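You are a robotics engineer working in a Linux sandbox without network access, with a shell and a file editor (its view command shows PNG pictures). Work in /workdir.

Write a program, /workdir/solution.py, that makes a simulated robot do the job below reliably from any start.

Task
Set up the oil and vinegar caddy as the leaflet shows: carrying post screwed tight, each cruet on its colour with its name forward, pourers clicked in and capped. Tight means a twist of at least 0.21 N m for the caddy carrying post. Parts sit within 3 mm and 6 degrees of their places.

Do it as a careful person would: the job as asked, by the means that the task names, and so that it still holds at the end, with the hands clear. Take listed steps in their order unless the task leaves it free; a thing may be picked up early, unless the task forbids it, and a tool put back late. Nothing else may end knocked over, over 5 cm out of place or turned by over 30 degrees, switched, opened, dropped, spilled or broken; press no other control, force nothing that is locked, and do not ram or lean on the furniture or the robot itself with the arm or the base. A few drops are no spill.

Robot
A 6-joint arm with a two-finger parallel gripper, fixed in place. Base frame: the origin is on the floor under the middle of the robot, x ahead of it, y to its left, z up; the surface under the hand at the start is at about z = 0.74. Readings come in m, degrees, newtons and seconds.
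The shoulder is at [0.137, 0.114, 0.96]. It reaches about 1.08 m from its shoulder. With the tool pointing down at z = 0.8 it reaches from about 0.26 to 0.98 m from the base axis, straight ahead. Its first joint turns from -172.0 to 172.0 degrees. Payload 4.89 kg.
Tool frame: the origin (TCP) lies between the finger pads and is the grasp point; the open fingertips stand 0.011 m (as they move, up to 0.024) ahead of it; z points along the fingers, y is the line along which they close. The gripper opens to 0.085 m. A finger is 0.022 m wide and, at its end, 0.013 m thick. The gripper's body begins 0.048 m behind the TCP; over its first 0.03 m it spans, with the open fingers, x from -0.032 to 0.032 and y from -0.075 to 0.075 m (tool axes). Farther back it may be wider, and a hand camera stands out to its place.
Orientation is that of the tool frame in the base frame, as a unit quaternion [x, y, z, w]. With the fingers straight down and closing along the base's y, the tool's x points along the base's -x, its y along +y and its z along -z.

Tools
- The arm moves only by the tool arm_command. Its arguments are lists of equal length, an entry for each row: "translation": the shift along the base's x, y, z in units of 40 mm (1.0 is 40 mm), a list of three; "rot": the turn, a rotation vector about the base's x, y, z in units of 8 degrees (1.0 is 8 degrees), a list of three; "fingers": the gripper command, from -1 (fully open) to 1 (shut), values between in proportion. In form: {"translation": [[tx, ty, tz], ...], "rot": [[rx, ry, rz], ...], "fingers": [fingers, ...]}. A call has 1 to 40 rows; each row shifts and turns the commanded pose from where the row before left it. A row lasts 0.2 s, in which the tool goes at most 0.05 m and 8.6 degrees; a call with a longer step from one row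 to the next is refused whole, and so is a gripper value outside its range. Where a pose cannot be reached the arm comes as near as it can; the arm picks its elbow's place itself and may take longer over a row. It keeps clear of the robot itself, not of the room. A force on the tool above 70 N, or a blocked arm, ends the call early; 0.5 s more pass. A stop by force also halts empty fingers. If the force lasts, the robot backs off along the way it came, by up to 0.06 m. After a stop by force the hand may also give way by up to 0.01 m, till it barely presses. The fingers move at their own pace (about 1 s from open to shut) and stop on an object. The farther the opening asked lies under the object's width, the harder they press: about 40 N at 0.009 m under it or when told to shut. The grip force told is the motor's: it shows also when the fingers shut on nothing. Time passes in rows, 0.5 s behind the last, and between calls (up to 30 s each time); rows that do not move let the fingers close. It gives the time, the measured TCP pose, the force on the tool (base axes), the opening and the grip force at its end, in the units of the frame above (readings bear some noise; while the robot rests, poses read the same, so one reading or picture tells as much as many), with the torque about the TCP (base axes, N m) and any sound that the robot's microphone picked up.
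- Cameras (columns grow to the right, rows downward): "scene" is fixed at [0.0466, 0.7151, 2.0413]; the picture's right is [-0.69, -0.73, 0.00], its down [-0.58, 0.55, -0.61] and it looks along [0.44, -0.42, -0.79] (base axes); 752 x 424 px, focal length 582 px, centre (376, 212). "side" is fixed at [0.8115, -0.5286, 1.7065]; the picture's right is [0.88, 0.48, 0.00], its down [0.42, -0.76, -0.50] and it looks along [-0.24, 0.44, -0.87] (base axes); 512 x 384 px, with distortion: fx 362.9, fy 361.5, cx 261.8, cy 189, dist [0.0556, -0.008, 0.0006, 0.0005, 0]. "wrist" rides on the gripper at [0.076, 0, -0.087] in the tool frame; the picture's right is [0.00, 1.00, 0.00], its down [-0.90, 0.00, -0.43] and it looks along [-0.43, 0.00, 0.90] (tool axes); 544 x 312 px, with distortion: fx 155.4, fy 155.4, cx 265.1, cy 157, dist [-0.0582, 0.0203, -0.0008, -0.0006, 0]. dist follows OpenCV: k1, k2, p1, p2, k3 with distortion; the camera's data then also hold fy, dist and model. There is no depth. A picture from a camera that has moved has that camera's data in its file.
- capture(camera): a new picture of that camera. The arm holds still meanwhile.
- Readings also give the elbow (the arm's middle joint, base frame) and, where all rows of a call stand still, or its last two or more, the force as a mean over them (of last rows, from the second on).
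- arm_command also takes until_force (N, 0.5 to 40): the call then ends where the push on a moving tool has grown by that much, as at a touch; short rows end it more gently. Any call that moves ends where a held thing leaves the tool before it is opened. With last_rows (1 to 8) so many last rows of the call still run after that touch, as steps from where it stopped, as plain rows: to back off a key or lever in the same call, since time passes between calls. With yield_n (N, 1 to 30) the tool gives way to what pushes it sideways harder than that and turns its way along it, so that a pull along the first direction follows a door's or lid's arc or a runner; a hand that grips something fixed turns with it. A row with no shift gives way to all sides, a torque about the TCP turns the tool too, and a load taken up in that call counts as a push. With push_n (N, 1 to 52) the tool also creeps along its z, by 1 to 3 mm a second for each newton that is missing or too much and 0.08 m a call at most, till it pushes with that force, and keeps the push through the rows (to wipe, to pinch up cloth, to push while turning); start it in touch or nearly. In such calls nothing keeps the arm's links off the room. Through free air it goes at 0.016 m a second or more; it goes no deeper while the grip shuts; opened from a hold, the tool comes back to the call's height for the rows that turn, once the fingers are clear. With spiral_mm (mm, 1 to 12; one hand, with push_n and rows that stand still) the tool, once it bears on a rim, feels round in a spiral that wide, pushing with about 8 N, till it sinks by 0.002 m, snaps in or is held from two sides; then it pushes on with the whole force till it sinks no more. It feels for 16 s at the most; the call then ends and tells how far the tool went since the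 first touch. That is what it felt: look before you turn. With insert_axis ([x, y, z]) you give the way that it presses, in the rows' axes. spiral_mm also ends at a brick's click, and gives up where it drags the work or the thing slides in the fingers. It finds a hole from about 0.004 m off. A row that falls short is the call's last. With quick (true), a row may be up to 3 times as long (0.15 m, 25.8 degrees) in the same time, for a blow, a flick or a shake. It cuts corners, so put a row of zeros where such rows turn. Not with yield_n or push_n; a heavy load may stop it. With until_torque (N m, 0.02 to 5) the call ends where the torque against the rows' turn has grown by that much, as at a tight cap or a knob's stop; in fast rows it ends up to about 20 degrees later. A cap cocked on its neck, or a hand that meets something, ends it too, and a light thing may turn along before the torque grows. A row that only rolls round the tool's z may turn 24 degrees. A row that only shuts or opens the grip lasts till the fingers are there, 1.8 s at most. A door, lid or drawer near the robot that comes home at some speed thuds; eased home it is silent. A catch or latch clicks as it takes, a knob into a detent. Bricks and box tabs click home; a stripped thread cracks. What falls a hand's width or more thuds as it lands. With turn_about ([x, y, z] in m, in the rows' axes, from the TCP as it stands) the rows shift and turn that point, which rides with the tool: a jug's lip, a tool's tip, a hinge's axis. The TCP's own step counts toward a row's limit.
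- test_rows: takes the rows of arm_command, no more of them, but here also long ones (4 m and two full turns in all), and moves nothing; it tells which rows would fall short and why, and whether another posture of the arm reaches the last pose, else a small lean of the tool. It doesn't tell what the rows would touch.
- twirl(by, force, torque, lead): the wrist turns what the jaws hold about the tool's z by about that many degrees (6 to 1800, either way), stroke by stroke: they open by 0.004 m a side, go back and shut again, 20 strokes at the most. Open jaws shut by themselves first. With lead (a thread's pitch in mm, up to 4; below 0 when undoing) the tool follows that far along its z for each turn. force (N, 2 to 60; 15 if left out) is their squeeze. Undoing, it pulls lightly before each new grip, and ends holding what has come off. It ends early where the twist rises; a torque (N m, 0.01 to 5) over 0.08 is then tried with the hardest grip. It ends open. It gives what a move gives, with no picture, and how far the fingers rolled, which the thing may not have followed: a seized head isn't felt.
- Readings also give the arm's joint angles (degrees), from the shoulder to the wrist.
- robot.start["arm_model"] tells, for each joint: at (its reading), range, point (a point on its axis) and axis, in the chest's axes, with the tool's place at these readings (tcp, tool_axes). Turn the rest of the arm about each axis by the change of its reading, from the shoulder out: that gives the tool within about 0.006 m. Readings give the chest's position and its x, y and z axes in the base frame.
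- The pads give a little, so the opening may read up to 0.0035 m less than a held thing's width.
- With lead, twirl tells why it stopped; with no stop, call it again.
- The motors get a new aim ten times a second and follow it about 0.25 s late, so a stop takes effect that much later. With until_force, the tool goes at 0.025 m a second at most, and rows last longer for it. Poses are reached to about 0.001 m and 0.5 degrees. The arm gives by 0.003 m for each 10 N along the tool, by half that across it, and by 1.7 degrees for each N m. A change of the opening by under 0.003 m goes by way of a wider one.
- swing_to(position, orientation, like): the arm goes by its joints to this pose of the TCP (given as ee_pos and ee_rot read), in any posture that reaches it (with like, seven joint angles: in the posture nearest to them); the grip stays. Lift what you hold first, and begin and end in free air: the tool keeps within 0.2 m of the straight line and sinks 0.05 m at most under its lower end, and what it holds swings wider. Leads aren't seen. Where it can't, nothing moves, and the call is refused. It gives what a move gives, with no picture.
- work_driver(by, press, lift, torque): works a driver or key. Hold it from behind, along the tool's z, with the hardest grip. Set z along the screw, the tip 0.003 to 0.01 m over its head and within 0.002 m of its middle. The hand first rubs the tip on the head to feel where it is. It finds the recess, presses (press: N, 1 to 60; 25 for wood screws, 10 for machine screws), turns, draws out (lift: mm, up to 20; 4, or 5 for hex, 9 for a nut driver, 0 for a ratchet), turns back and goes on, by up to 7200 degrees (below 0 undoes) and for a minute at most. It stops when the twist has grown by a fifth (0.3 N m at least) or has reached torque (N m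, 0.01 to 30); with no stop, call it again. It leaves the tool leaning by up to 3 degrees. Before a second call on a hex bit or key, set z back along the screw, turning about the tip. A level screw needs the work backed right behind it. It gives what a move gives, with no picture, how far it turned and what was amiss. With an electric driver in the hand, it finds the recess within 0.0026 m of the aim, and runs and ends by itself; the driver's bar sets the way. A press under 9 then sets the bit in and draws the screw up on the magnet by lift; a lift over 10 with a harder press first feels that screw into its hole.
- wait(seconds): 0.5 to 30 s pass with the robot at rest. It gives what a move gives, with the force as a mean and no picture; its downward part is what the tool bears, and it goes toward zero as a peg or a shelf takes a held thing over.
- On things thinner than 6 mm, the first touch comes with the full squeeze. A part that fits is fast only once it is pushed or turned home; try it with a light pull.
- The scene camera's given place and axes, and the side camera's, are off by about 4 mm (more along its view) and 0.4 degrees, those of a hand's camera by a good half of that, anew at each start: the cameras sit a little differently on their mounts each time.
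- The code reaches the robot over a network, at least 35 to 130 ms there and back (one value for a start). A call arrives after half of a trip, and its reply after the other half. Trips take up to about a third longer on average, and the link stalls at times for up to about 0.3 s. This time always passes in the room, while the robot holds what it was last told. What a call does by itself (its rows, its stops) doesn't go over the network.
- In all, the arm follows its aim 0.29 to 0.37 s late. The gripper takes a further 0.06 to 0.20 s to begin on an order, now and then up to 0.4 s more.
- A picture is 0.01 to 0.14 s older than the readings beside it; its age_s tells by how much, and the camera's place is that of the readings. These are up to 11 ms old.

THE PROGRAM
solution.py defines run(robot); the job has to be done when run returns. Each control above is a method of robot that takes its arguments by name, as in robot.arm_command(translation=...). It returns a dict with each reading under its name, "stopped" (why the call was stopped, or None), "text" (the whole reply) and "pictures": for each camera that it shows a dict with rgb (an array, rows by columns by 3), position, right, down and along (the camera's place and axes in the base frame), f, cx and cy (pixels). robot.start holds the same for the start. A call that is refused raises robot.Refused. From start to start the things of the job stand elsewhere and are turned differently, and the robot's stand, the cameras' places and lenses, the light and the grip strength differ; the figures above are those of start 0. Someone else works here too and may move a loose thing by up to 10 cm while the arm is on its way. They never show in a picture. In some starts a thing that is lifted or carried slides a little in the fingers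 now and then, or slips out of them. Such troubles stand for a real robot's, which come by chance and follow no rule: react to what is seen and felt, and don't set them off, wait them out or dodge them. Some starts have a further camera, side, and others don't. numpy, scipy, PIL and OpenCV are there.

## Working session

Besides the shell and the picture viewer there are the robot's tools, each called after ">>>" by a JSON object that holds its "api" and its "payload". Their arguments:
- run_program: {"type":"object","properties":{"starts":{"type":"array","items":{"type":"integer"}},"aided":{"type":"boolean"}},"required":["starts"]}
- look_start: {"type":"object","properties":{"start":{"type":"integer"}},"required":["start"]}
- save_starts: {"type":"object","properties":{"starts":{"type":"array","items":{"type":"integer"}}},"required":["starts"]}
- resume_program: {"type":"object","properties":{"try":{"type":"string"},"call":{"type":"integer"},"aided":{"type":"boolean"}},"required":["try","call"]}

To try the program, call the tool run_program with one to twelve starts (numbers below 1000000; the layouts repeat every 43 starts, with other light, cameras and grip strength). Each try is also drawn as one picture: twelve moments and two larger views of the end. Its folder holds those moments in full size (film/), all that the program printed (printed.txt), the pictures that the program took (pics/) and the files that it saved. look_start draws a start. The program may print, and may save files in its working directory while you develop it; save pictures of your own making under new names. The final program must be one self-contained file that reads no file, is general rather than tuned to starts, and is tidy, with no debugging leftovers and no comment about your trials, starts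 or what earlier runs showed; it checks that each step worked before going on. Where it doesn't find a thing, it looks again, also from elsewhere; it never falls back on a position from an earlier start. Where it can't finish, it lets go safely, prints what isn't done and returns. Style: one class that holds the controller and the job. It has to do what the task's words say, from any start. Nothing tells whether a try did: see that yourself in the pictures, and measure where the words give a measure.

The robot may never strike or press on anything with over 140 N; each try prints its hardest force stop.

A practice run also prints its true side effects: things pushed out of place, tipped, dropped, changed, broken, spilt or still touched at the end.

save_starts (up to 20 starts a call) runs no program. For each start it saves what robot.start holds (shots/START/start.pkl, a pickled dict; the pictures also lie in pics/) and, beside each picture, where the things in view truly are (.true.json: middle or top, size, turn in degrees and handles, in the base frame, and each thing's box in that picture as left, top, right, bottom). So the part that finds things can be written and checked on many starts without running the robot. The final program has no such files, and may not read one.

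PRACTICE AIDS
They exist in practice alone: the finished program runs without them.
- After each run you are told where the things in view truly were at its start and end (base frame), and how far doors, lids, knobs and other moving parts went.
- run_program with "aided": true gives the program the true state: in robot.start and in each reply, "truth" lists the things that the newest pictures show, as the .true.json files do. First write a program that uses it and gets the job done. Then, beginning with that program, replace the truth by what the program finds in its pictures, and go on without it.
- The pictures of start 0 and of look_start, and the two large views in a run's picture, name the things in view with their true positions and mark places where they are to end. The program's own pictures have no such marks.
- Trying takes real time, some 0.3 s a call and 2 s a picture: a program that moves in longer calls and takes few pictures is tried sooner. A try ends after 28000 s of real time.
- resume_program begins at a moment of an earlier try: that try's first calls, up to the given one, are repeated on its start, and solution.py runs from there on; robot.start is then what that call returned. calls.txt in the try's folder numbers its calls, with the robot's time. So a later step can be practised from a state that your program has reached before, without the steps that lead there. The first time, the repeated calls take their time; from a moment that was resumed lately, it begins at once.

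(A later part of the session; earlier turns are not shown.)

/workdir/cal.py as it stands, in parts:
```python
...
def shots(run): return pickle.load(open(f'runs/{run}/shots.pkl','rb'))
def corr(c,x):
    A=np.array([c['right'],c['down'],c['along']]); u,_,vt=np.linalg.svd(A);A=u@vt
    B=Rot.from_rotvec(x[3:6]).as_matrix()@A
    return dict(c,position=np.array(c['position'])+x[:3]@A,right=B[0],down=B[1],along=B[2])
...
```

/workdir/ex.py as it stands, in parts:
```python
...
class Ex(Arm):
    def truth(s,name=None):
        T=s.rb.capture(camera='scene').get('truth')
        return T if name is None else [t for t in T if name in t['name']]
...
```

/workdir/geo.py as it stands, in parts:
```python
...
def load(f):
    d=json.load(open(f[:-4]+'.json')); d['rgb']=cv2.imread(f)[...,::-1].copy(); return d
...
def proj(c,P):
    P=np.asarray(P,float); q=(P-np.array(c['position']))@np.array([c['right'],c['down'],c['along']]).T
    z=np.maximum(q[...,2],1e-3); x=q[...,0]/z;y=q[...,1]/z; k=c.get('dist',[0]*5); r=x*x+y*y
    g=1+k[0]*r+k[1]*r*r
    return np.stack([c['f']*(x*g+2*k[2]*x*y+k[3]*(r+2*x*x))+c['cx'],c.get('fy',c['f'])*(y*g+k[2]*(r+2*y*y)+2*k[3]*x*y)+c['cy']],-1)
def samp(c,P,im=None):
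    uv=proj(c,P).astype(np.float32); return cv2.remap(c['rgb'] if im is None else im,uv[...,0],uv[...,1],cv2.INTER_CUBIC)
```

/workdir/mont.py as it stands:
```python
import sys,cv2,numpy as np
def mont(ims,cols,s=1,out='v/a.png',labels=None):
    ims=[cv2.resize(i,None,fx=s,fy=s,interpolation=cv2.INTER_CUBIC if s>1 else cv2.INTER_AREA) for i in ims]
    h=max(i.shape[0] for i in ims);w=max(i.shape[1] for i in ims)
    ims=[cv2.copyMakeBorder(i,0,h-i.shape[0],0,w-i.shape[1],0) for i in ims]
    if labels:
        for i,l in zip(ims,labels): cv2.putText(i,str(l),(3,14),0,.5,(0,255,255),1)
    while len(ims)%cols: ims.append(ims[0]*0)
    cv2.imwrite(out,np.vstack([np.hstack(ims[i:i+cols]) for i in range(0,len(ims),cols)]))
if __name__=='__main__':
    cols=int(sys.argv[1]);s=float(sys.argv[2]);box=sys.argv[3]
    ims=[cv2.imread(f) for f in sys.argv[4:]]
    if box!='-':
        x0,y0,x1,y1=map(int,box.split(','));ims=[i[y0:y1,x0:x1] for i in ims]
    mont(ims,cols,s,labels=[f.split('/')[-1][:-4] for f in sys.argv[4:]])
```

View /workdir/v/a.png

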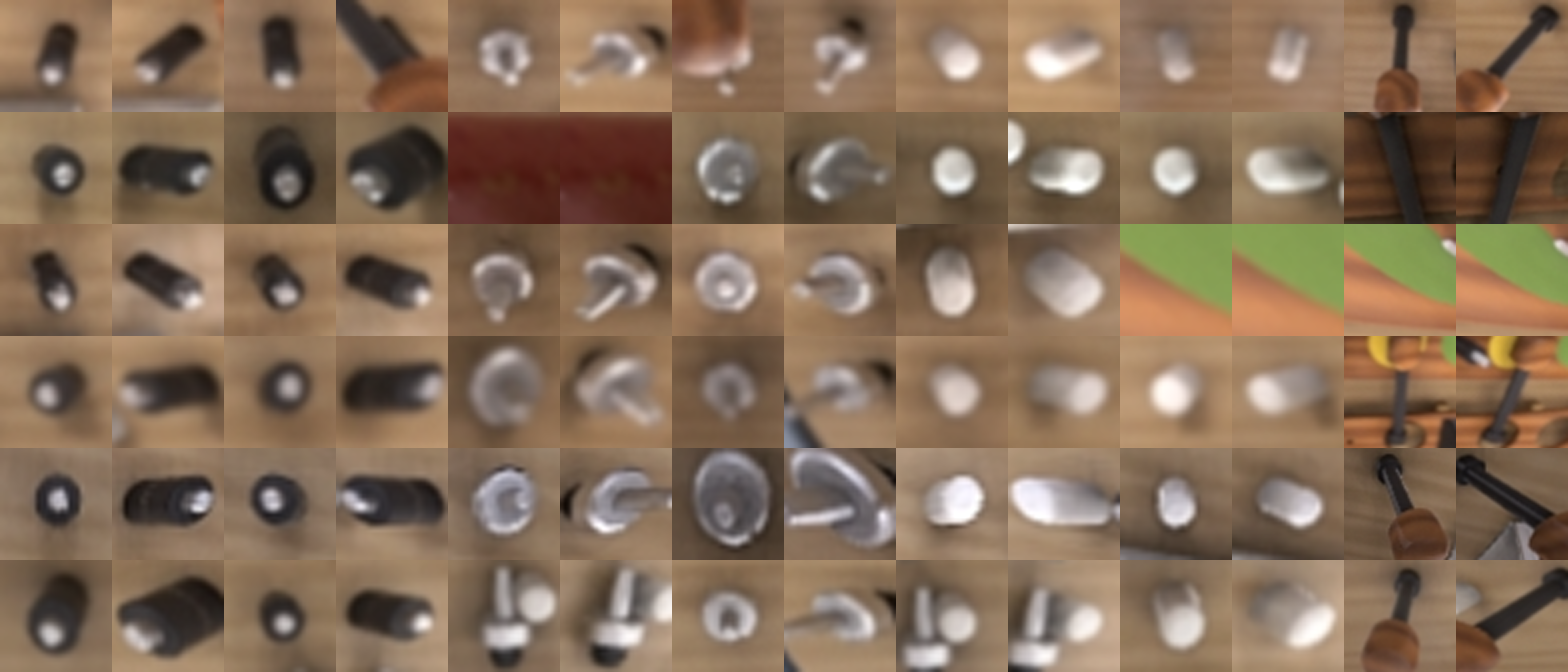

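```bash
cd /workdir && cat > t9.py <<'E'
from geo import *; from tr import truth; import pickle
np.set_printoptions(precision=2,suppress=True,linewidth=200)
out={}
for s in range(32):
    d=pickle.load(open(f'shots/{s}/start.pkl','rb')); T=truth(s); b=[t for t in T if 'base' in t['name']][0]
    y=np.radians(b['yaw']); u=np.array([np.cos(y),np.sin(y),0]); v=np.array([-u[1],u[0],0]); c=np.r_[b['centre'][:2],0]
    for cam in ('wrist','scene'):
        p=d['pictures'][cam]
        def col(P):
            uv=proj(p,P); ok=(uv[:,0]>2)&(uv[:,0]<p['rgb'].shape[1]-2)&(uv[:,1]>2)&(uv[:,1]<(172 if cam=='wrist' else 420))
            if ok.mean()<.5: return [np.nan]*3
            x=np.median(samp(p,P[None])[0][ok].astype(float),0)+4; return [np.log(x[0]/x[1]),np.log(x[1]/x[2]),x.mean()]
        a=np.linspace(-.2,.2,40)[:,None]
        out.setdefault((cam,'table'),[]).append(col(np.r_[c+a*u+.065*v,c+a*u-.065*v]+[0,0,.74]))
        out.setdefault((cam,'base'),[]).append(col(np.r_[c+a*u*.8+.034*v,c+a*u*.8-.034*v]+[0,0,.762]))
        for n,x in zip(('green','yellow','blue','red'),(-.127,-.06,.06,.127)):
            out.setdefault((cam,n),[]).append(col(c+x*u+np.random.uniform(-.012,.012,(30,3))*[1,1,0]+[0,0,.762]))
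for k,v in out.items():
    v=np.array(v); print(k,np.isfinite(v[:,0]).sum(),np.nanpercentile(v,[0,10,50,90,100],axis=0).T.tolist().__repr__()[:0],*[np.nanpercentile(v[:,i],[0,10,50,90,100]) for i in range(3)])
print([pickle.load(open(f'shots/{s}/start.pkl','rb'))['ee_pos'] for s in range(32)])
print([pickle.load(open(f'shots/{s}/start.pkl','rb'))['chest position'][2] for s in range(32)])
print([pickle.load(open(f'shots/{s}/start.pkl','rb'))['pictures']['wrist']['f'] for s in range(32)])
E
python t9.py
```

```text
('wrist', 'table') 23  [0.08 0.14 0.21 0.24 0.25] [0.14 0.17 0.28 0.35 0.45] [ 79.   103.1  136.83 151.73 164.  ]
('wrist', 'base') 20  [0.22 0.28 0.37 0.45 0.48] [0.09 0.25 0.37 0.43 0.51] [ 66.33  82.12 110.5  136.3  154.  ]
('wrist', 'green') 18  [-0.33 -0.25 -0.2  -0.16 -0.15] [0.49 0.51 0.63 0.67 0.71] [ 68.67  88.6  107.83 132.32 145.83]
('wrist', 'yellow') 18  [0.   0.08 0.16 0.21 0.23] [0.52 0.73 0.91 1.03 1.06] [107.5  133.18 171.   201.27 224.17]
('wrist', 'blue') 21  [-0.49 -0.41 -0.36 -0.32 -0.3 ] [-0.54 -0.47 -0.42 -0.38 -0.37] [ 71.    87.67 121.17 152.33 164.83]
('wrist', 'red') 21  [0.75 0.78 0.87 0.92 0.96] [-0.14 -0.08 -0.04  0.02  0.05] [ 64.    84.83  99.33 122.67 127.5 ]
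('scene', 'table') 32  [0.13 0.17 0.22 0.25 0.32] [0.16 0.21 0.29 0.36 0.49] [ 76.    82.   116.92 149.73 168.5 ]
('scene', 'base') 32  [0.18 0.28 0.4  0.46 0.46] [0.13 0.26 0.38 0.45 0.47] [ 60.83  70.68  97.17 151.05 158.  ]
('scene', 'green') 32  [-0.26 -0.25 -0.19 -0.14 -0.11] [0.51 0.54 0.62 0.69 0.72] [ 57.33  73.08 102.92 124.7  134.33]
('scene', 'yellow') 32  [0.05 0.12 0.17 0.24 0.26] [0.76 0.81 0.97 1.08 1.11] [ 97.67 114.85 159.75 195.2  199.  ]
('scene', 'blue') 32  [-0.43 -0.41 -0.34 -0.29 -0.24] [-0.53 -0.49 -0.41 -0.38 -0.33] [ 56.5   78.6  115.5  142.65 155.83]
('scene', 'red') 32  [0.71 0.82 0.88 0.93 0.96] [-0.1  -0.08 -0.03  0.04  0.08] [ 61.    67.07  93.42 114.63 124.5 ]
[[0.5953, -0.1995, 1.0958], [0.4643, -0.2855, 1.0046], [0.051, -0.5262, 1.0997], [0.5714, -0.0759, 1.0464], [0.4666, -0.1377, 1.1088], [0.4408, 0.4214, 1.0505], [0.5386, -0.0282, 1.0283], [0.3825, 0.2842, 1.0589], [0.3564, 0.3551, 1.0741], [0.5904, 0.0865, 1.0565], [0.3384, 0.324, 1.029], [0.5285, 0.1863, 1.0843], [0.4072, -0.3561, 1.0301], [0.4266, -0.1461, 1.0222], [0.4545, -0.3951, 1.0994], [0.5323, 0.063, 1.0472], [0.5565, 0.0675, 1.0459], [0.4286, 0.2822, 1.0656], [0.4633, -0.4003, 1.0154], [0.5003, 0.2917, 1.111], [0.4257, -0.3599, 1.0141], [0.5928, -0.1369, 1.0891], [0.4031, 0.2711, 1.0133], [0.5764, -0.1676, 1.0494], [0.488, -0.2001, 1.112], [0.5645, -0.0921, 1.0361], [0.5951, 0.0365, 1.0085], [0.6052, 0.0471, 1.0242], [0.517, 0.3553, 1.1126], [0.4411, -0.452, 1.1065], [0.5563, 0.1127, 1.0767], [0.4964, -0.3003, 1.0908]]
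[0.9601, 0.9599, 0.9601, 0.96, 0.96, 0.9599, 0.96, 0.9599, 0.96, 0.9598, 0.9599, 0.9599, 0.96, 0.96, 0.9599, 0.96, 0.96, 0.96, 0.96, 0.9601, 0.9599, 0.9599, 0.9598, 0.9599, 0.9599, 0.9598, 0.96, 0.9601, 0.96, 0.96, 0.9599, 0.9599]
[155.4, 155.4, 155.4, 155.4, 155.4, 155.4, 155.4, 155.4, 155.4, 155.4, 155.4, 155.4, 155.4, 155.4, 155.4, 155.4, 155.4, 155.4, 155.4, 155.4, 155.4, 155.4, 155.4, 155.4, 155.4, 155.4, 155.4, 155.4, 155.4, 155.4, 155.4, 155.4]
```

```bash
mkdir -p /workdir/src && cd /workdir && cat > t9.py <<'E'
from cal import *; from mont import mont
X=pickle.load(open('cal6.pkl','rb'))
def ramp(x,a,b): return np.clip((x-a)/(b-a),0,1)
def tones(rgb,ref):
    lg=np.log(rgb.astype(np.float32)+6); lr=lg[...,0]-lg[...,1]; lb=lg[...,1]-lg[...,2]; lum=lg[...,1]
    w=(abs(lr-ref[0])<.09)&(abs(lb-ref[1])<.17)&(lb>.45*ref[1])&(abs(lum-ref[2])<.8)
    w=cv2.erode(w.astype(np.float32),np.ones((3,3)))
    st=np.dstack([lr*w,lb*w,lum*w,w]); sm=cv2.resize(st,None,fx=.25,fy=.25,interpolation=cv2.INTER_AREA)
    a=cv2.GaussianBlur(sm,(0,0),2.5)+.03*cv2.GaussianBlur(sm,(0,0),12)+np.float32(1e-3)*np.float32([*ref,1])
    loc=cv2.resize(a[...,:3]/a[...,3:],rgb.shape[1::-1])
    r,b,l=lr-loc[...,0],lb-loc[...,1],lum-loc[...,2]
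    dark=ramp(l,-.45,-.85)*ramp(r+b,.1,-.05)
    pale=ramp(r+b,-.06,-.26)*ramp(np.hypot(r+.15,b+.27),.42,.3)
    white=pale*ramp(l-b,.15,.45)
    orange=ramp(r,.05,.15)*ramp(b,-.2,-.05)*ramp(r,.5,.4)
    wood=ramp(np.hypot(r/.08,b/.14),1.3,.8)*ramp(l,-1,-.7)
    return dark,pale,white,orange,wood
ims=[]
for n,i in ((0,12),(2,12),(5,11),(9,18),(12,17),(16,12)):
    S=shots(f'006_start{n}'); x=X[n]; u=np.array([np.cos(x[9]),np.sin(x[9]),0]); v=np.array([-u[1],u[0],0]); c=np.r_[x[6:8],.74]
    a=np.linspace(-.2,.2,40)[:,None]; P=np.r_[c+a*u+.065*v,c+a*u-.065*v]
    col=np.log(samp(corr(S[11],x),P[None])[0]+6.); ref=np.median(np.c_[col[:,0]-col[:,1],col[:,1]-col[:,2],col[:,1]],0); print(ref)
    d,p,w,o,wd=tones(S[i]['rgb'],ref)
    ims+=[S[i]['rgb'][:200,:,::-1],(np.dstack([p,w,d])*255).astype(np.uint8)[:200],(np.dstack([0*p,wd*.6,o])*255).astype(np.uint8)[:200]]
mont(ims,3)
E
rm -f v/a.png; python t9.py
```

```text
[0.21819229 0.28004922 5.04342512]
[0.20792863 0.30493542 4.50533459]
[0.22314355 0.28768207 4.90155729]
[0.21631631 0.27835128 4.94875989]
[0.19035373 0.22112048 4.81623296]
[0.18057336 0.24191365 4.93447393]
```

View /workdir/v/a.png

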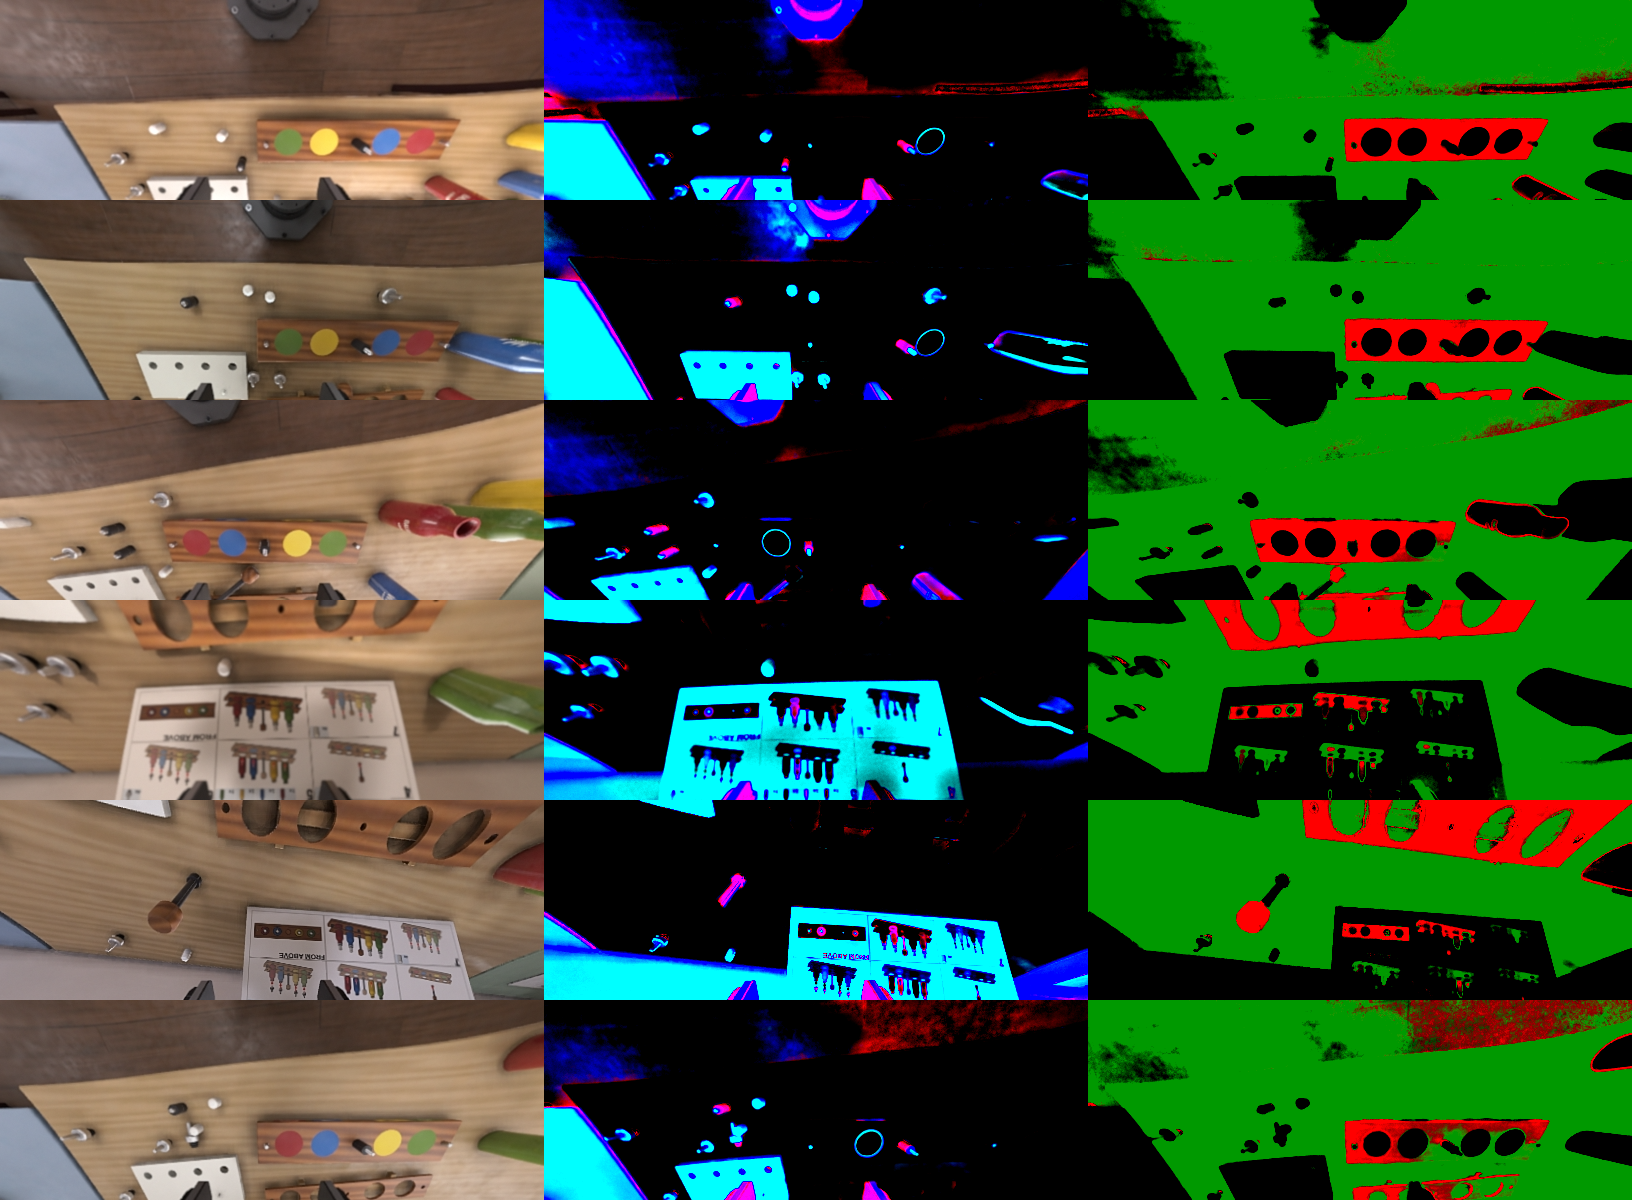

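```bash
cd /workdir && cat > t10.py <<'E'
from cal import *; from mont import mont
X=pickle.load(open('cal6.pkl','rb')); ims=[]; rg=np.random.default_rng(0)
for n in (0,2,5,9,12,16):
    S=shots(f'006_start{n}'); x=X[n]; im=np.zeros((400,400,3),np.uint8)
    T={t['name']:t for c in S for t in c['truth'] or []}; r=T['caddy guard rail']; y=np.radians(r['yaw']); u=np.array([np.cos(y),np.sin(y),0]); v=np.array([-u[1],u[0],0]); c0=np.r_[x[6:8],.74]
    ub=np.array([np.cos(x[9]),np.sin(x[9]),0]); vb=np.array([-ub[1],ub[0],0])
    R=lambda a,b:rg.uniform(a,b,(300,1))
    sets={(0,255,0):c0+R(-.45,.45)*u+R(-.06,.36)*v,(255,100,100):c0+R(-.5,.5)*u+R(-.4,-.27)*v,(0,0,255):c0+R(-.15,.15)*ub+np.sign(R(-1,1))*R(.03,.038)*vb+[0,0,.022]}
    for c in S[8:22]:
        c=corr(c,x)
        for col,P in sets.items():
            uv=proj(c,P); ok=(uv[:,0]>2)&(uv[:,0]<542)&(uv[:,1]>2)&(uv[:,1]<172)
            lg=np.log(samp(c,P[None])[0][ok]+6.)
            for l in lg:
                p=(int(100+(l[0]-l[1])*450),int(320-(l[1]-l[2])*450))
                if 0<=p[0]<400 and 0<=p[1]<400: im[p[1],p[0]]=col
    for k in range(-2,7): im[:,min(399,100+45*k)]|=50; im[min(399,320-45*k)]|=50
    im[:,100]=120; im[320]=120
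    ims.append(cv2.dilate(im,np.ones((2,2))))
mont(ims,3)
E
rm -f v/a.png; python t10.py
```

```text
(no output)
```

View /workdir/v/a.png

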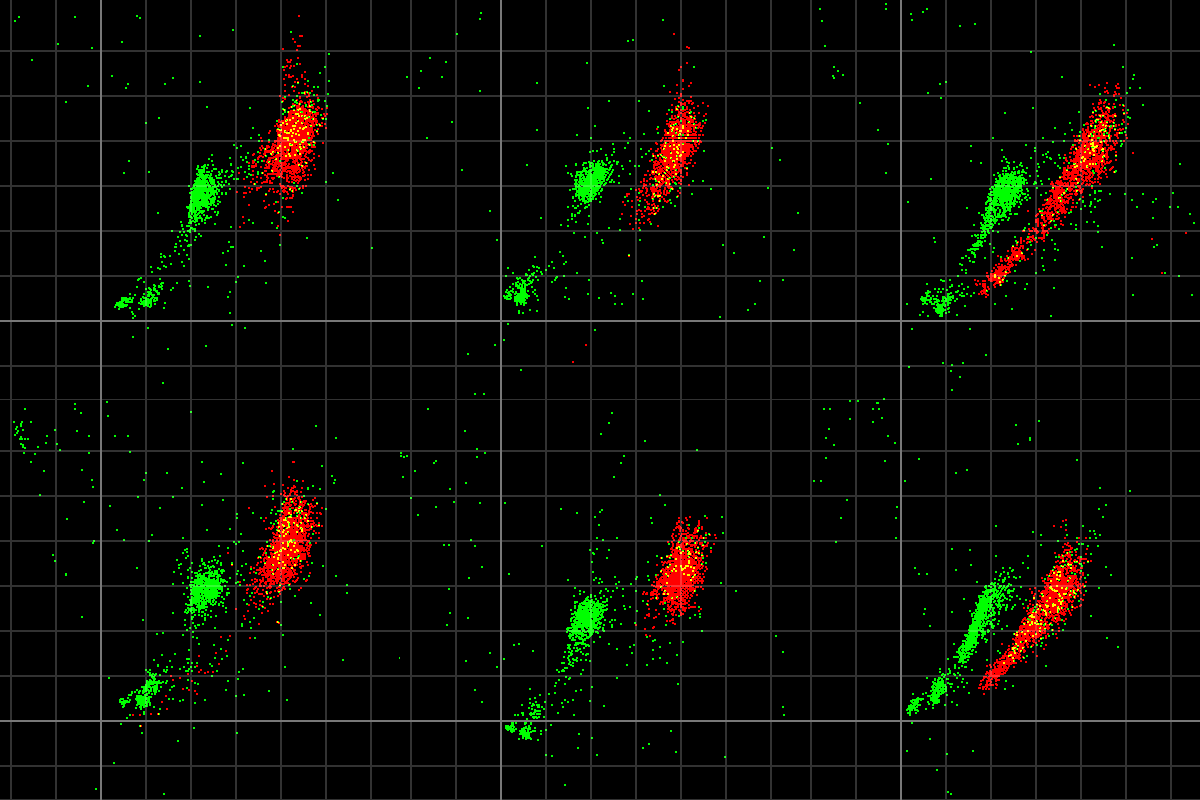

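```bash
cd /workdir/src && cat > a_shapes.py <<'E'
"""Sets up the oil and vinegar caddy: pillars, rail, post, cruets, pourers and caps.

Every thing is a set of convex solids. The same solids serve to find it in the hand camera's
pictures, to tell what hides it, and to keep the hand clear of it.
"""
from functools import lru_cache
from itertools import product
from types import SimpleNamespace

import cv2
import numpy as np
from scipy.spatial import ConvexHull
from scipy.spatial.transform import Rotation

MM = 0.001
UP = np.array([0.0, 0.0, 1.0])
STILL = [0.0, 0.0, 0.0]
TABLE_HEIGHT = 0.74
OPEN = 0.085
SIDES = 24

# Round parts from the foot up, in mm: (from height, to height, lower radius, upper radius, tone).
ROUND = {
    "pillar": [(0, 32, 9, 9, "dark"), (32, 40, 3.7, 3.7, "steel")],
    "post": [(0, 15, 9, 9, "dark"), (15, 95, 5.3, 5.3, "dark"), (95, 101, 11, 15, "brown"),
             (101, 123, 15, 15, "brown"), (123, 129, 15, 11, "brown")],
    "cruet": [(0, 82, 22, 22, "own"), (82, 102, 22, 12.5, "own"), (102, 122, 12.5, 12.5, "own")],
    "pourer": [(0, 13, 5.5, 8, "dark"), (13, 19, 12, 12, None), (19, 23, 12, 12, "steel"),
               (23, 48, 4, 3, "steel")],
    "cap": [(0, 24, 8, 8, "white"), (24, 29, 8, 4, "white")],
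}
# Flat things: length, width and thickness in mm.
FLAT = {"base": (370, 82, 22), "rail": (360, 58, 7), "holder": (220, 110, 14)}
# Places along the base in mm, from left to right as seen from its front.
DISCS = {"green": -127, "yellow": -60, "blue": 60, "red": 127}
PINS = (-168, 168)
DISC_RADIUS, HOLE_RADIUS = 26, 24
CRADLE_HEIGHT = 14
# The leaflet's half width, how far it leans back and its height, in mm.
LEAFLET = (210, 155, 260)
# Paint colours as (log red/green, log green/blue).
PAINTS = {"green": (-0.25, 0.60), "yellow": (0.11, 0.88), "blue": (-0.40, -0.45), "red": (0.82, -0.06)}


def unit(vector):
    return vector / np.maximum(np.linalg.norm(vector, axis=-1, keepdims=True), 1e-12)


def ramp(value, start, end):
    return np.clip((value - start) / (end - start), 0, 1)


def turn(axis, degrees):
    return Rotation.from_rotvec(np.asarray(axis, float) * np.radians(degrees)).as_matrix()


def rotvec(rot):
    return Rotation.from_matrix(rot).as_rotvec(degrees=True)


def wrap(degrees):
    return (degrees + 180) % 360 - 180


def heading(vector):
    return np.degrees(np.arctan2(vector[1], vector[0]))


def flat(vector):
    return vector * [1, 1, 0]


def frame_along(axis):
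    """The smallest rotation that takes the vertical to this axis."""
    pivot = np.cross(UP, axis)
    return turn(unit(pivot), np.degrees(np.arctan2(np.linalg.norm(pivot), axis[2])))


def circle(radius, z, x=0.0, count=SIDES):
    angles = np.arange(count) * 2 * np.pi / count
    return np.c_[x + radius * np.cos(angles), radius * np.sin(angles), np.full(count, z)] * MM


def rectangle(x0, x1, y0, y1, z):
    return np.array([[x0, y0, z], [x1, y0, z], [x1, y1, z], [x0, y1, z]]) * MM


def solid(lower, upper):
    """The convex solid between two rings: its corners and a fixed number of bounding planes."""
    corners = np.r_[lower, upper]
    planes = np.unique(ConvexHull(corners).equations.round(5), axis=0)
    return SimpleNamespace(corners=corners, planes=np.resize(planes, (SIDES + 2, 4)))


def block(x0, x1, y0, y1, z0, z1):
    return solid(rectangle(x0, x1, y0, y1, z0), rectangle(x0, x1, y0, y1, z1))


def peg(radius, z0, z1, x=0.0):
    return solid(circle(radius, z0, x), circle(radius, z1, x))


def subdivide(ring, spacing):
    """Points along a closed polygon, and the index of the side that each lies on."""
    steps = np.roll(ring, -1, axis=0) - ring
    ends = np.r_[0, np.cumsum(np.linalg.norm(steps, axis=1))]
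    count = max(int(ends[-1] / spacing), 4)
    along = (np.arange(count) + 0.5) * ends[-1] / count
    side = np.searchsorted(ends, along) - 1
    return side, (along - ends[side]) / np.diff(ends)[side]


def between(ring, side, share):
    return ring[side] + share[:, None] * (np.roll(ring, -1, axis=0) - ring)[side]


def skin(body, spacing):
    """Points spread over a solid's surface."""
    lower, upper = np.split(body.corners, 2)
    levels = int(np.linalg.norm(upper - lower, axis=1).max() / spacing) + 2
    rings = [lower + share * (upper - lower) for share in np.linspace(0, 1, levels)]
    for ring in (lower, upper):
        middle = ring.mean(0)
        levels = int(np.linalg.norm(ring - middle, axis=1).min() / spacing) + 1
        rings += [middle + share * (ring - middle) for share in (np.arange(levels) + 0.3) / levels]
    corners = [ring for ring in rings if len(ring) == 4]
    return np.concatenate(corners + [between(ring, *subdivide(ring, spacing)) for ring in rings])


@lru_cache(maxsize=None)
def solids_of(kind):
    if kind in ROUND:
        return [solid(circle(r0, h0), circle(r1, h1)) for h0, h1, r0, r1, _ in ROUND[kind]]
    if kind == "leaflet":
        half, lean, height = LEAFLET
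        return [solid(rectangle(-half, half, 0, lean + 60, 0), rectangle(-half, half, lean, lean + 5, height))]
    if kind == "wall":
        return [block(-1500, 1500, 0, 300, -100, 1200)]
    length, width, top = FLAT[kind]
    bodies = [block(-length / 2, length / 2, -width / 2, width / 2, 0, top)]
    if kind == "base":
        bodies += [peg(9, top, top + 32), peg(3, top + 32, top + 50)]
        bodies += [peg(3.7, top, top + 14, x) for x in PINS]
    return bodies


@lru_cache(maxsize=None)
def edges_of(kind):
    """A flat thing's upper edges: points, outward normals, and how deep the wall under each goes."""
    if kind == "leaflet":
        half, lean, height = LEAFLET
        ring = np.array([[-half, 0, 0], [half, 0, 0], [half, lean, height], [-half, lean, height]]) * MM
        rings = [(ring, 0)]
    else:
        length, width, top = FLAT[kind]
        rings = [(rectangle(-length / 2, length / 2, -width / 2, width / 2, top), top)]
        if kind == "base":
            rings += [(circle(DISC_RADIUS, top, x, 48), 0) for x in DISCS.values()]
        if kind == "rail":
            rings += [(circle(HOLE_RADIUS, top, x, 48)[::-1], top) for x in DISCS.values()]
    points, tangents, depths = [], [], []
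    for ring, depth in rings:
        side, share = subdivide(ring, (8 if len(ring) == 4 else 3) * MM)
        points.append(between(ring, side, share))
        tangents.append(unit(np.roll(ring, -1, axis=0) - ring)[side])
        depths.append(np.full(len(side), depth * MM))
    return np.concatenate(points), np.concatenate(tangents), np.concatenate(depths)


@lru_cache(maxsize=None)
def probes_of(kind):
    """Points inside a round part, section by section: (tone, points, share of its outline's area)."""
    groups = []
    for h0, h1, r0, r1, tone in ROUND[kind]:
        area = (h1 - h0 + 0.5 * r1) * (r0 + r1)
        index = np.arange(int(np.clip(area / 20, 6, 40)))
        level = (index + 0.5) / len(index)
        radius = (r0 + level * (r1 - r0)) * np.sqrt((index * 0.755 + 0.3) % 1) * 0.9
        points = np.c_[radius * np.cos(index * 2.4), radius * np.sin(index * 2.4), h0 + level * (h1 - h0)]
        if tone:
            groups.append((tone, points * MM, area))
    return groups


def length_of(kind):
    return ROUND[kind][-1][1] * MM


def fingertip_reach(opening):
    """How far the fingertips stand ahead of the TCP."""
    return -0.033 + np.sqrt(0.0572 ** 2 - (opening / 2 - 0.0055) ** 2)


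@lru_cache(maxsize=None)
def hand_of(opening_mm):
    """The hand in the tool frame: the solids that the camera sees, and points all over it."""
    inner, tip = opening_mm / 2, fingertip_reach(opening_mm * MM) / MM
    fingers, links = [], []
    for mirror in ([1, 1, 1], [1, -1, 1]):
        fingers.append(solid(rectangle(-11, 11, inner, inner + 13, tip) * mirror,
                             rectangle(-11.5, 11.5, inner, inner + 16, tip - 38) * mirror))
        links.append(solid(rectangle(-15, 15, inner, inner + 31, tip - 38) * mirror,
                           rectangle(-19, 19, min(inner, 20), 76, -47) * mirror))
    palm = [block(-19, 19, -76, 76, -100, -47), block(-32, 32, -42, 42, -100, -47)]
    rest = [peg(40, -215, -100), block(-56, -30, -19, 19, -122, -83), block(30, 99, -18, 18, -128, -82),
            peg(62, -300, -205)]
    points = [skin(body, spacing * MM) for bodies, spacing in ((fingers, 4.5), (links, 8), (palm + rest[:3], 12),
                                                               (rest[3:], 25)) for body in bodies]
    return fingers + links + palm, np.concatenate(points)


def thing(kind, pos, rot, colour=None):
    """Something in the room: pos is the middle of its foot, the third column of rot its axis."""
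    return SimpleNamespace(kind=kind, pos=np.array(pos, float), rot=np.array(rot, float), colour=colour)


def world(item, points):
    return np.asarray(points) @ item.rot.T + item.pos


def local(item, points):
    return (points - item.pos) @ item.rot


def middle_of(item):
    return world(item, UP * (length_of(item.kind) / 2 if item.kind in ROUND else 0))


def is_standing(item):
    return item.rot[2, 2] > 0.97


def obstacles(items):
    """The planes and bounding boxes of the things' solids, in the base frame."""
    planes, corners = [np.zeros((0, SIDES + 2, 4))], []
    for item in items:
        for body in solids_of(item.kind):
            normals = body.planes[:, :3] @ item.rot.T
            planes.append(np.c_[normals, body.planes[:, 3] - normals @ item.pos][None])
            corners.append(world(item, body.corners))
    return SimpleNamespace(planes=np.concatenate(planes),
                           low=np.reshape([points.min(0) for points in corners], (-1, 3)),
                           high=np.reshape([points.max(0) for points in corners], (-1, 3)))


def distance(scene, points, limit):
    """The least distance from the points to the obstacles, up to a limit; below 0 inside them."""
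    least = limit
    near = ((scene.low - limit < points.max(0)) & (scene.high + limit > points.min(0))).all(1)
    for planes, low, high in zip(scene.planes[near], scene.low[near], scene.high[near]):
        close = points[points[:, 2] < high[2] + limit]
        close = close[((close > low - limit) & (close < high + limit)).all(1)]
        if len(close):
            least = min(least, (close @ planes[:, :3].T + planes[:, 3]).max(1).min())
    return least


def hidden(planes, eye, points, spare=0.004):
    """Which points lie behind one of the solids, as seen from the eye."""
    rays = points - eye
    ends = 1 - spare / np.linalg.norm(rays, axis=1)
    result = np.zeros(len(points), bool)
    for body in planes:
        slope = rays @ body[:, :3].T
        cut = -(body[:, :3] @ eye + body[:, 3]) / np.where(slope == 0, 1e-12, slope)
        enter = np.maximum(np.where(slope < 0, cut, 0).max(1), 0)
        result |= enter < np.minimum(np.where(slope >= 0, cut, 9).min(1), ends)
    return result
E
cat > b_vision.py <<'E'


def make_view(picture, eye_error=np.zeros(6)):
    """A picture freed of distortion, with its camera."""
    lens = np.array([[picture["f"], 0, picture["cx"]], [0, picture.get("fy", picture["f"]), picture["cy"]],
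                     [0, 0, 1]])
    rows, columns = picture["rgb"].shape[:2]
    across, down = cv2.initUndistortRectifyMap(lens, np.array(picture.get("dist", np.zeros(5)), float), None,
                                               lens, (columns, rows), cv2.CV_32FC1)
    free = (across > 1) & (across < columns - 2) & (down > 1) & (down < rows - 2)
    free[[0, -1]] = free[:, [0, -1]] = False
    axes = Rotation.from_matrix([picture["right"], picture["down"], picture["along"]]).as_matrix()
    view = SimpleNamespace(rgb=cv2.remap(np.ascontiguousarray(picture["rgb"]), across, down, cv2.INTER_CUBIC),
                           lens=lens, free=free.astype(np.uint8), axes=axes, eye=np.array(picture["position"], float))
    remount(view, eye_error)
    return view


def remount(view, error):
    """Shifts and turns a view's camera by an error given in the camera's own axes."""
    view.eye = view.eye + error[:3] @ view.axes
    view.axes = Rotation.from_rotvec(error[3:]).as_matrix().T @ view.axes


def project(view, points):
    rays = (points - view.eye) @ (view.lens @ view.axes).T
    return np.where(rays[..., 2:] > 0.01, rays[..., :2] / np.maximum(rays[..., 2:], 0.01), -1e4)


def sample(image, pixels):
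    grid = np.ascontiguousarray(pixels, np.float32).reshape(-1, pixels.shape[-2], 2)
    values = cv2.remap(image, grid, None, cv2.INTER_LINEAR)
    return values.reshape(pixels.shape[:-1] + image.shape[2:]).astype(np.float32)


def cover(view, items, grow=0):
    """The mask of the pixels that these things take up."""
    mask = np.zeros_like(view.free)
    for item in items:
        for body in solids_of(item.kind):
            corners = world(item, body.corners)
            pixels = project(view, corners)
            if pixels.min() == -1e4:
                pixels = project(view, skin(SimpleNamespace(corners=corners), 0.02))
                pixels = pixels[pixels[:, 0] > -1e4]
            if len(pixels) > 2:
                cv2.fillConvexPoly(mask, cv2.convexHull(np.int32(np.round(pixels * 4))), 1, shift=2)
    return cv2.dilate(mask, np.ones((2 * grow + 1,) * 2, np.uint8))


def log_colour(rgb):
    """log red/green, log green/blue and log brightness."""
    logs = np.log(rgb.astype(np.float32) + 6)
    return logs[..., 0] - logs[..., 1], logs[..., 1] - logs[..., 2], logs[..., 1]


def paint_tones(red, yellow):
    tones = {}
    for name, (a, b) in PAINTS.items():
        strength = (red * a + yellow * b) / (a * a + b * b)
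        aside = abs(red * b - yellow * a) / (a * a + b * b)
        tones[name] = ramp(strength, 0.42, 0.6) * ramp(aside / np.maximum(strength, 0.1), 0.5, 0.3)
    return tones


def add_tones(view, wood):
    """Says for each pixel how well it fits each tone. Colours count against the table top nearby."""
    red, yellow, light = (channel - level for channel, level in zip(log_colour(view.rgb), map(float, wood)))
    hue = red - 0.42 * yellow
    table = ramp(abs(hue), 0.06, 0.035) * ramp(abs(yellow), 0.2, 0.15) * ramp(light, -1.1, -0.8)
    sure = cv2.erode(np.float32(cv2.blur(table, (3, 3)) > 0.6) * view.free, np.ones((3, 3)))
    sums = cv2.resize(np.dstack([(red + yellow) * sure, light * sure, sure]), None, fx=0.25, fy=0.25,
                      interpolation=cv2.INTER_AREA)
    sums = cv2.GaussianBlur(sums, (0, 0), 2.5) + 0.03 * cv2.GaussianBlur(sums, (0, 0), 12)
    nearby = cv2.resize(sums[..., :2] / (sums[..., 2:] + 1e-3), view.free.shape[::-1])
    warmth, shine = red + yellow - nearby[..., 0], light - nearby[..., 1]
    tones = paint_tones(red + 0.17, yellow + 0.26)
    dark = ramp(shine, -0.3, -0.7) * ramp(warmth, 0.05, -0.1) * (1 - tones["blue"])
    pale = ramp(warmth, -0.06, -0.24) * ramp(np.hypot(red + 0.17, yellow + 0.27), 0.36, 0.24)
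    brown = ramp(hue, 0.035, 0.08) * ramp(yellow, -0.22, -0.12) * (1 - tones["red"])
    tones.update(table=table, dark=dark, steel=pale * (1 - dark), brown=brown,
                 white=pale * ramp(shine - 0.5 * warmth, 0.0, 0.3))
    view.tones = {name: np.uint8(tone * 255) for name, tone in tones.items()}
    view.level = float(np.exp(wood[2] + np.median(nearby[..., 1])))


def plan_grid(centre, half_size, step):
    offsets = np.arange(-half_size, half_size + step / 2, step)
    xs, ys = np.meshgrid(offsets, offsets)
    return centre + np.dstack([xs, ys, np.zeros_like(xs)])


def mosaic(views, grid, images, masks=None):
    """The mean of the views' tone images on a grid of points, and how many views see each point."""
    total = seen = 0
    for index, view in enumerate(views):
        mask = view.free if masks is None else masks[index]
        values = sample(np.dstack([images[index] * mask, mask * 255]), project(view, grid)) / 255
        total, seen = total + values[..., 0], seen + values[..., 1]
    return total / (seen + 0.05), seen


def best_match(grid, layers, yaws):
    """Slides and turns weighted patches over mosaics. Returns the best score, its place and its yaw.

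    A layer is a mosaic with a function that gives the weight of the points (x, y), in mm."""
    step = grid[0, 1, 0] - grid[0, 0, 0]
    offsets = plan_grid(np.zeros(3), step * round(0.23 / step), step) / MM
    best = (-np.inf, None, None)
    for yaw in yaws:
        x, y, _ = np.moveaxis(offsets @ turn(UP, yaw), -1, 0)
        score = sum(cv2.filter2D(np.float32(image), -1, np.float32(weights(x, y)), borderType=cv2.BORDER_CONSTANT)
                    for image, weights in layers)
        index = np.unravel_index(score.argmax(), score.shape)
        best = max(best, (score[index], grid[index], yaw), key=lambda match: match[0])
    return best


def contrast(inside, around):
    return inside / inside.sum() - (around & ~inside) / max((around & ~inside).sum(), 1)


def outline(view, item):
    """Points on the edges that a thing shows to a camera, with the edges' normals in the picture."""
    if item.kind not in ROUND:
        points, tangents, depths = edges_of(item.kind)
        wall_shows = (np.cross(tangents, UP) * (local(item, view.eye) - points)).sum(1) > 0
        points = world(item, points - np.outer(depths * wall_shows, UP))
        along = unit(project(view, points + tangents @ item.rot.T * MM) - project(view, points))
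        return points, along[:, ::-1] * [1, -1]
    hulls = []
    for body in solids_of(item.kind):
        corners = world(item, body.corners)
        pixels = project(view, corners)
        if pixels.min() == -1e4:
            return np.zeros((0, 3)), np.zeros((0, 2))
        order = cv2.convexHull(np.float32(pixels), returnPoints=False)[:, 0]
        along = unit(np.roll(pixels[order], -1, axis=0) - pixels[order])
        hulls.append((corners[order], pixels[order], along[:, ::-1] * [1, -1]))
    points, normals = [], []
    for index, (corners, pixels, outward) in enumerate(hulls):
        if ROUND[item.kind][index][4] is None:
            continue
        side, share = subdivide(pixels, 1.5)
        ring = between(corners, side, share)
        outside = project(view, ring) + 0.7 * outward[side]
        shows = np.ones(len(ring), bool)
        for other, (_, rim, facing) in enumerate(hulls):
            mirror_below = ROUND[item.kind][other][4] is None and other < index
            if other != index and not mirror_below:
                shows &= (outside @ facing.T - (rim * facing).sum(1)).max(1) > 0
        points.append(ring[shows])
        normals.append(outward[side][shows])
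    return np.concatenate(points), np.concatenate(normals)


def edge_profiles(view, points, normals, offsets):
    """How fast the colour changes along each normal, and which profiles lie in the free picture."""
    pixels = project(view, points)[:, None] + normals[:, None] * offsets[None, :, None]
    mix = np.float32([[0.3, 0.4, 0.3], [2.2, -2.2, 0], [0, 2.2, -2.2]]) / view.level
    colours = sample(cv2.transform(np.float32(view.rgb), mix), pixels)
    strength = np.linalg.norm(np.gradient(colours, offsets, axis=1), axis=2)
    return strength, sample(view.free, pixels).min(1) > 0.5


def align(items, views, others, slack, reach=6.0):
    """Moves a rigid group of things till its outlines lie on the edges in the views.

    slack holds the expected errors of its shift (3), its turn (3) and, if given, the camera's
    mount (6). Returns the share of the outline that found an edge, and the mount's correction."""
    slack = np.r_[slack, np.zeros(12 - len(slack))]
    moved, support = np.zeros(12), 0.0
    for span in (reach, 4.0, 3.0):
        offsets = np.arange(-span, span + 0.1, 0.5)
        centre = middle_of(items[0])
        rows, strengths = [np.zeros((0, 12))], [np.zeros((0, len(offsets)))]
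        for item in items:
            screens = obstacles([other for other in others + items if other is not item]).planes
            for view in views:
                points, normals = outline(view, item)
                if not len(points):
                    continue
                strength, usable = edge_profiles(view, points, normals, offsets)
                usable[usable] = ~hidden(screens, view.eye, points[usable])
                points, normals = points[usable], normals[usable]
                camera = view.lens @ view.axes
                across = (normals * project(view, points)).sum(1)
                push = (normals @ camera[:2] - np.outer(across, camera[2])) / ((points - view.eye) @ camera[2])[:, None]
                rows.append(np.c_[push, np.cross(points - centre, push), -push @ view.axes.T,
                                  -np.cross(points - view.eye, push) @ view.axes.T] * slack)
                strengths.append(strength[usable])
        rows, strengths = np.concatenate(rows), np.concatenate(strengths)
        if len(rows) < 15:
            return 0.0, moved[6:] * slack[6:]
        step = np.zeros(12)
        for width in np.geomspace(span / 2, 0.9, 10):
            window = np.exp(-0.5 * ((offsets - (rows @ step)[:, None]) / width) ** 2)
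            pull = strengths ** 2 * window
            weight = pull.sum(1) / (pull.sum(1) + 0.07 ** 2 * window.sum(1) + 1e-9)
            target = pull @ offsets / (pull.sum(1) + 1e-12)
            weighted = rows.T * weight / (1 + (target - rows @ step) ** 2 / width ** 2) / 2
            step = np.linalg.solve(weighted @ rows + np.eye(12), weighted @ target - moved)
        gaps = abs(offsets - (rows @ step)[:, None])
        peak = np.where(gaps < 0.8, strengths, 0).max(1)
        support = np.mean((peak > 0.05) & (peak >= 0.95 * np.where(gaps < 2, strengths, 0).max(1)))
        moved += step
        step *= slack
        rot = Rotation.from_rotvec(step[3:6]).as_matrix()
        for item in items:
            item.pos, item.rot = centre + step[:3] + rot @ (item.pos - centre), rot @ item.rot
        for view in views:
            remount(view, step[6:])
    return support, moved[6:] * slack[6:]
E
cd .. && cat > t11.py <<'E'
exec(open('src/a_shapes.py').read()+open('src/b_vision.py').read())
import pickle,time
from mont import mont
np.set_printoptions(precision=2,suppress=True,linewidth=200)
X=pickle.load(open('cal6.pkl','rb'))
print(len(hand_of(85)[1]))
@lru_cache(None)
def hmask(w):
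    lens=np.array([[155.4,0,265.1],[0,155.4,157],[0,0,1]]); A=np.array([[0,1,0],[-.9028,0,-.4302],[-.4302,0,.9028]]); eye=np.array([.076,0,-.087])
    u,v=np.meshgrid(np.arange(1.5,544,4),np.arange(1.5,312,4)); P=eye+np.c_[u.ravel(),v.ravel(),np.ones(u.size)]@np.linalg.inv(lens).T@A
    m=hidden([b.planes for b in hand_of(w)[0]],eye,P).reshape(u.shape)
    return 1-cv2.resize(cv2.dilate(np.uint8(m),np.ones((3,3))),(544,312),interpolation=cv2.INTER_NEAREST)
def data(n):
    S=pickle.load(open(f'runs/006_start{n}/shots.pkl','rb')); T={}
    for c in S:
        for t in c['truth'] or []: T[(t['name'],tuple(t['centre']))]=t
    V=[make_view(c) for c in S[3:22]]
    for v in V: v.free*=hmask(85)
    return S,V,list(T.values())
def woodref(base,V):
    a=np.linspace(-.2,.2,40); P=world(base,np.r_[np.c_[a,a*0+.07,a*0],np.c_[a,a*0-.07,a*0]]); C=[]
    for v in V:
        px=project(v,P); C.append(sample(v.rgb,px)[sample(v.free,px)>.5])
    r,y,l=log_colour(np.concatenate(C)); ok=(abs(r-.42*y-np.median(r-.42*y))<.04)&(y>=np.median(y)); return np.array([np.median(k[ok]) for k in (r,y,l)])
if __name__=='__main__':
  ims=[]
  for n in (0,2,5,9,12,16):
    S,V,T=data(n); b=[t for t in T if 'base' in t['name']][0]; t0=time.time()
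    V0=[make_view(c) for c in S[:3] if c['rgb'].shape[1]>600]
    grid=plan_grid(np.array([.55,0,.762]),.75,.006); tn=[paint_tones(*[c-k for c,k in zip(log_colour(v.rgb),(.05,.03))]) for v in V0]
    layers=[(mosaic(V0,grid,[np.uint8(t[c]*255) for t in tn])[0],lambda x,y,p=p:contrast(np.hypot(x-p,y)<22,np.hypot(x-p,y)<0)) for c,p in DISCS.items()]
    sc,pos,yaw=best_match(grid,layers,range(0,360,4)); t1=time.time()
    base=thing('base',[*pos[:2],.74],turn(UP,yaw)); ref=woodref(base,V[:5])
    for v in V: add_tones(v,ref)
    t2=time.time()
    s0,_=align([base],V[:12],[],[.01,.01,0,0,0,.05],10)
    s1,e=align([base],V[:12],[],[.005,.005,.003,0,0,.02]+[.003]*3+[.005]*3)
    s2,e2=align([base],V[:12],[],[.005,.005,.003,0,0,.02]+[.003]*3+[.005]*3,4); e=e+e2
    print(n,round(sc,2),(pos[:2]-b['centre'][:2])*1e3,wrap(yaw-b['yaw']),ref,np.array([s0,s1,s2]),e[:3]*1e3,np.degrees(e[3:]),'old',X[n][:3]*1e3,-np.degrees(X[n][3:6]),(base.pos-[*b['centre'][:2],.74])*1e3,round(wrap(heading(base.rot[:,0])-b['yaw']),2),np.diff([t0,t1,t2,time.time()]))
    v=V[9]; t=v.tones; ims+=[(v.rgb*(.5+.5*v.free[...,None])).astype(np.uint8)[...,::-1],np.dstack([t['steel'],t['white'],t['dark']]),np.dstack([t['blue']|t['yellow'],t['table']//2|t['green']|t['yellow'],t['brown']//2|t['red']])]
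  mont([i[:260] for i in ims[:3]+ims[6:9]+ims[15:]],3)
E
rm -f v/a.png; python t11.py
```

```text
2526
0 3.8 [-18.  -3.] -1.0 [0.27 0.3  4.63] [0.44 0.79 0.79] [ 2.21  3.84 -1.01] [-0.04 -0.21 -0.01] old [ 2.23  3.84 -0.98] [-0.03 -0.21 -0.01] [-0.52  0.29  0.07] 0.36 [2.57 0.56 0.55]
2 3.75 [-3. 13.] -2.0 [0.22 0.32 4.37] [0.76 0.87 0.87] [-0.64 -0.6  -1.24] [-0.04 -0.01  0.17] old [-0.63 -0.91 -1.34] [-0.1  -0.01  0.17] [ 1.28 -0.31 -0.03] -0.42 [2.56 0.38 0.4 ]
5 3.61 [10.  4.] -2.0 [0.23 0.3  4.9 ] [0.72 0.83 0.83] [ 2.29  0.29 -0.99] [ 0.04 -0.14  0.01] old [ 2.24 -0.62 -0.71] [-0.12 -0.13  0.02] [ 1.34 -1.06  0.79] -0.25 [1.96 0.41 0.41]
9 3.21 [-4.  7.] 1.0 [0.23 0.29 4.93] [0.52 0.81 0.81] [1.48 1.94 2.36] [-0.11 -0.09  0.31] old [1.54 1.44 2.62] [-0.18 -0.09  0.32] [-1.1   1.11  0.36] -0.21 [1.89 0.39 0.41]
12 3.75 [-6.  9.] 0.0 [0.2  0.24 4.86] [0.48 0.81 0.81] [ 0.17  1.   -4.89] [-0.11 -0.08  0.29] old [ 0.22  0.58 -4.47] [-0.16 -0.08  0.28] [-1.43  0.28  0.97] 0.3 [2.24 0.4  0.42]
16 3.71 [4. 4.] -1.0 [0.2  0.27 4.93] [0.67 0.85 0.85] [ 0.93  0.73 -0.99] [ 0.17 -0.04  0.33] old [ 0.94  0.34 -0.91] [ 0.09 -0.03  0.33] [0.52 0.53 0.15] 0.31 [2.01 0.38 0.41]
```

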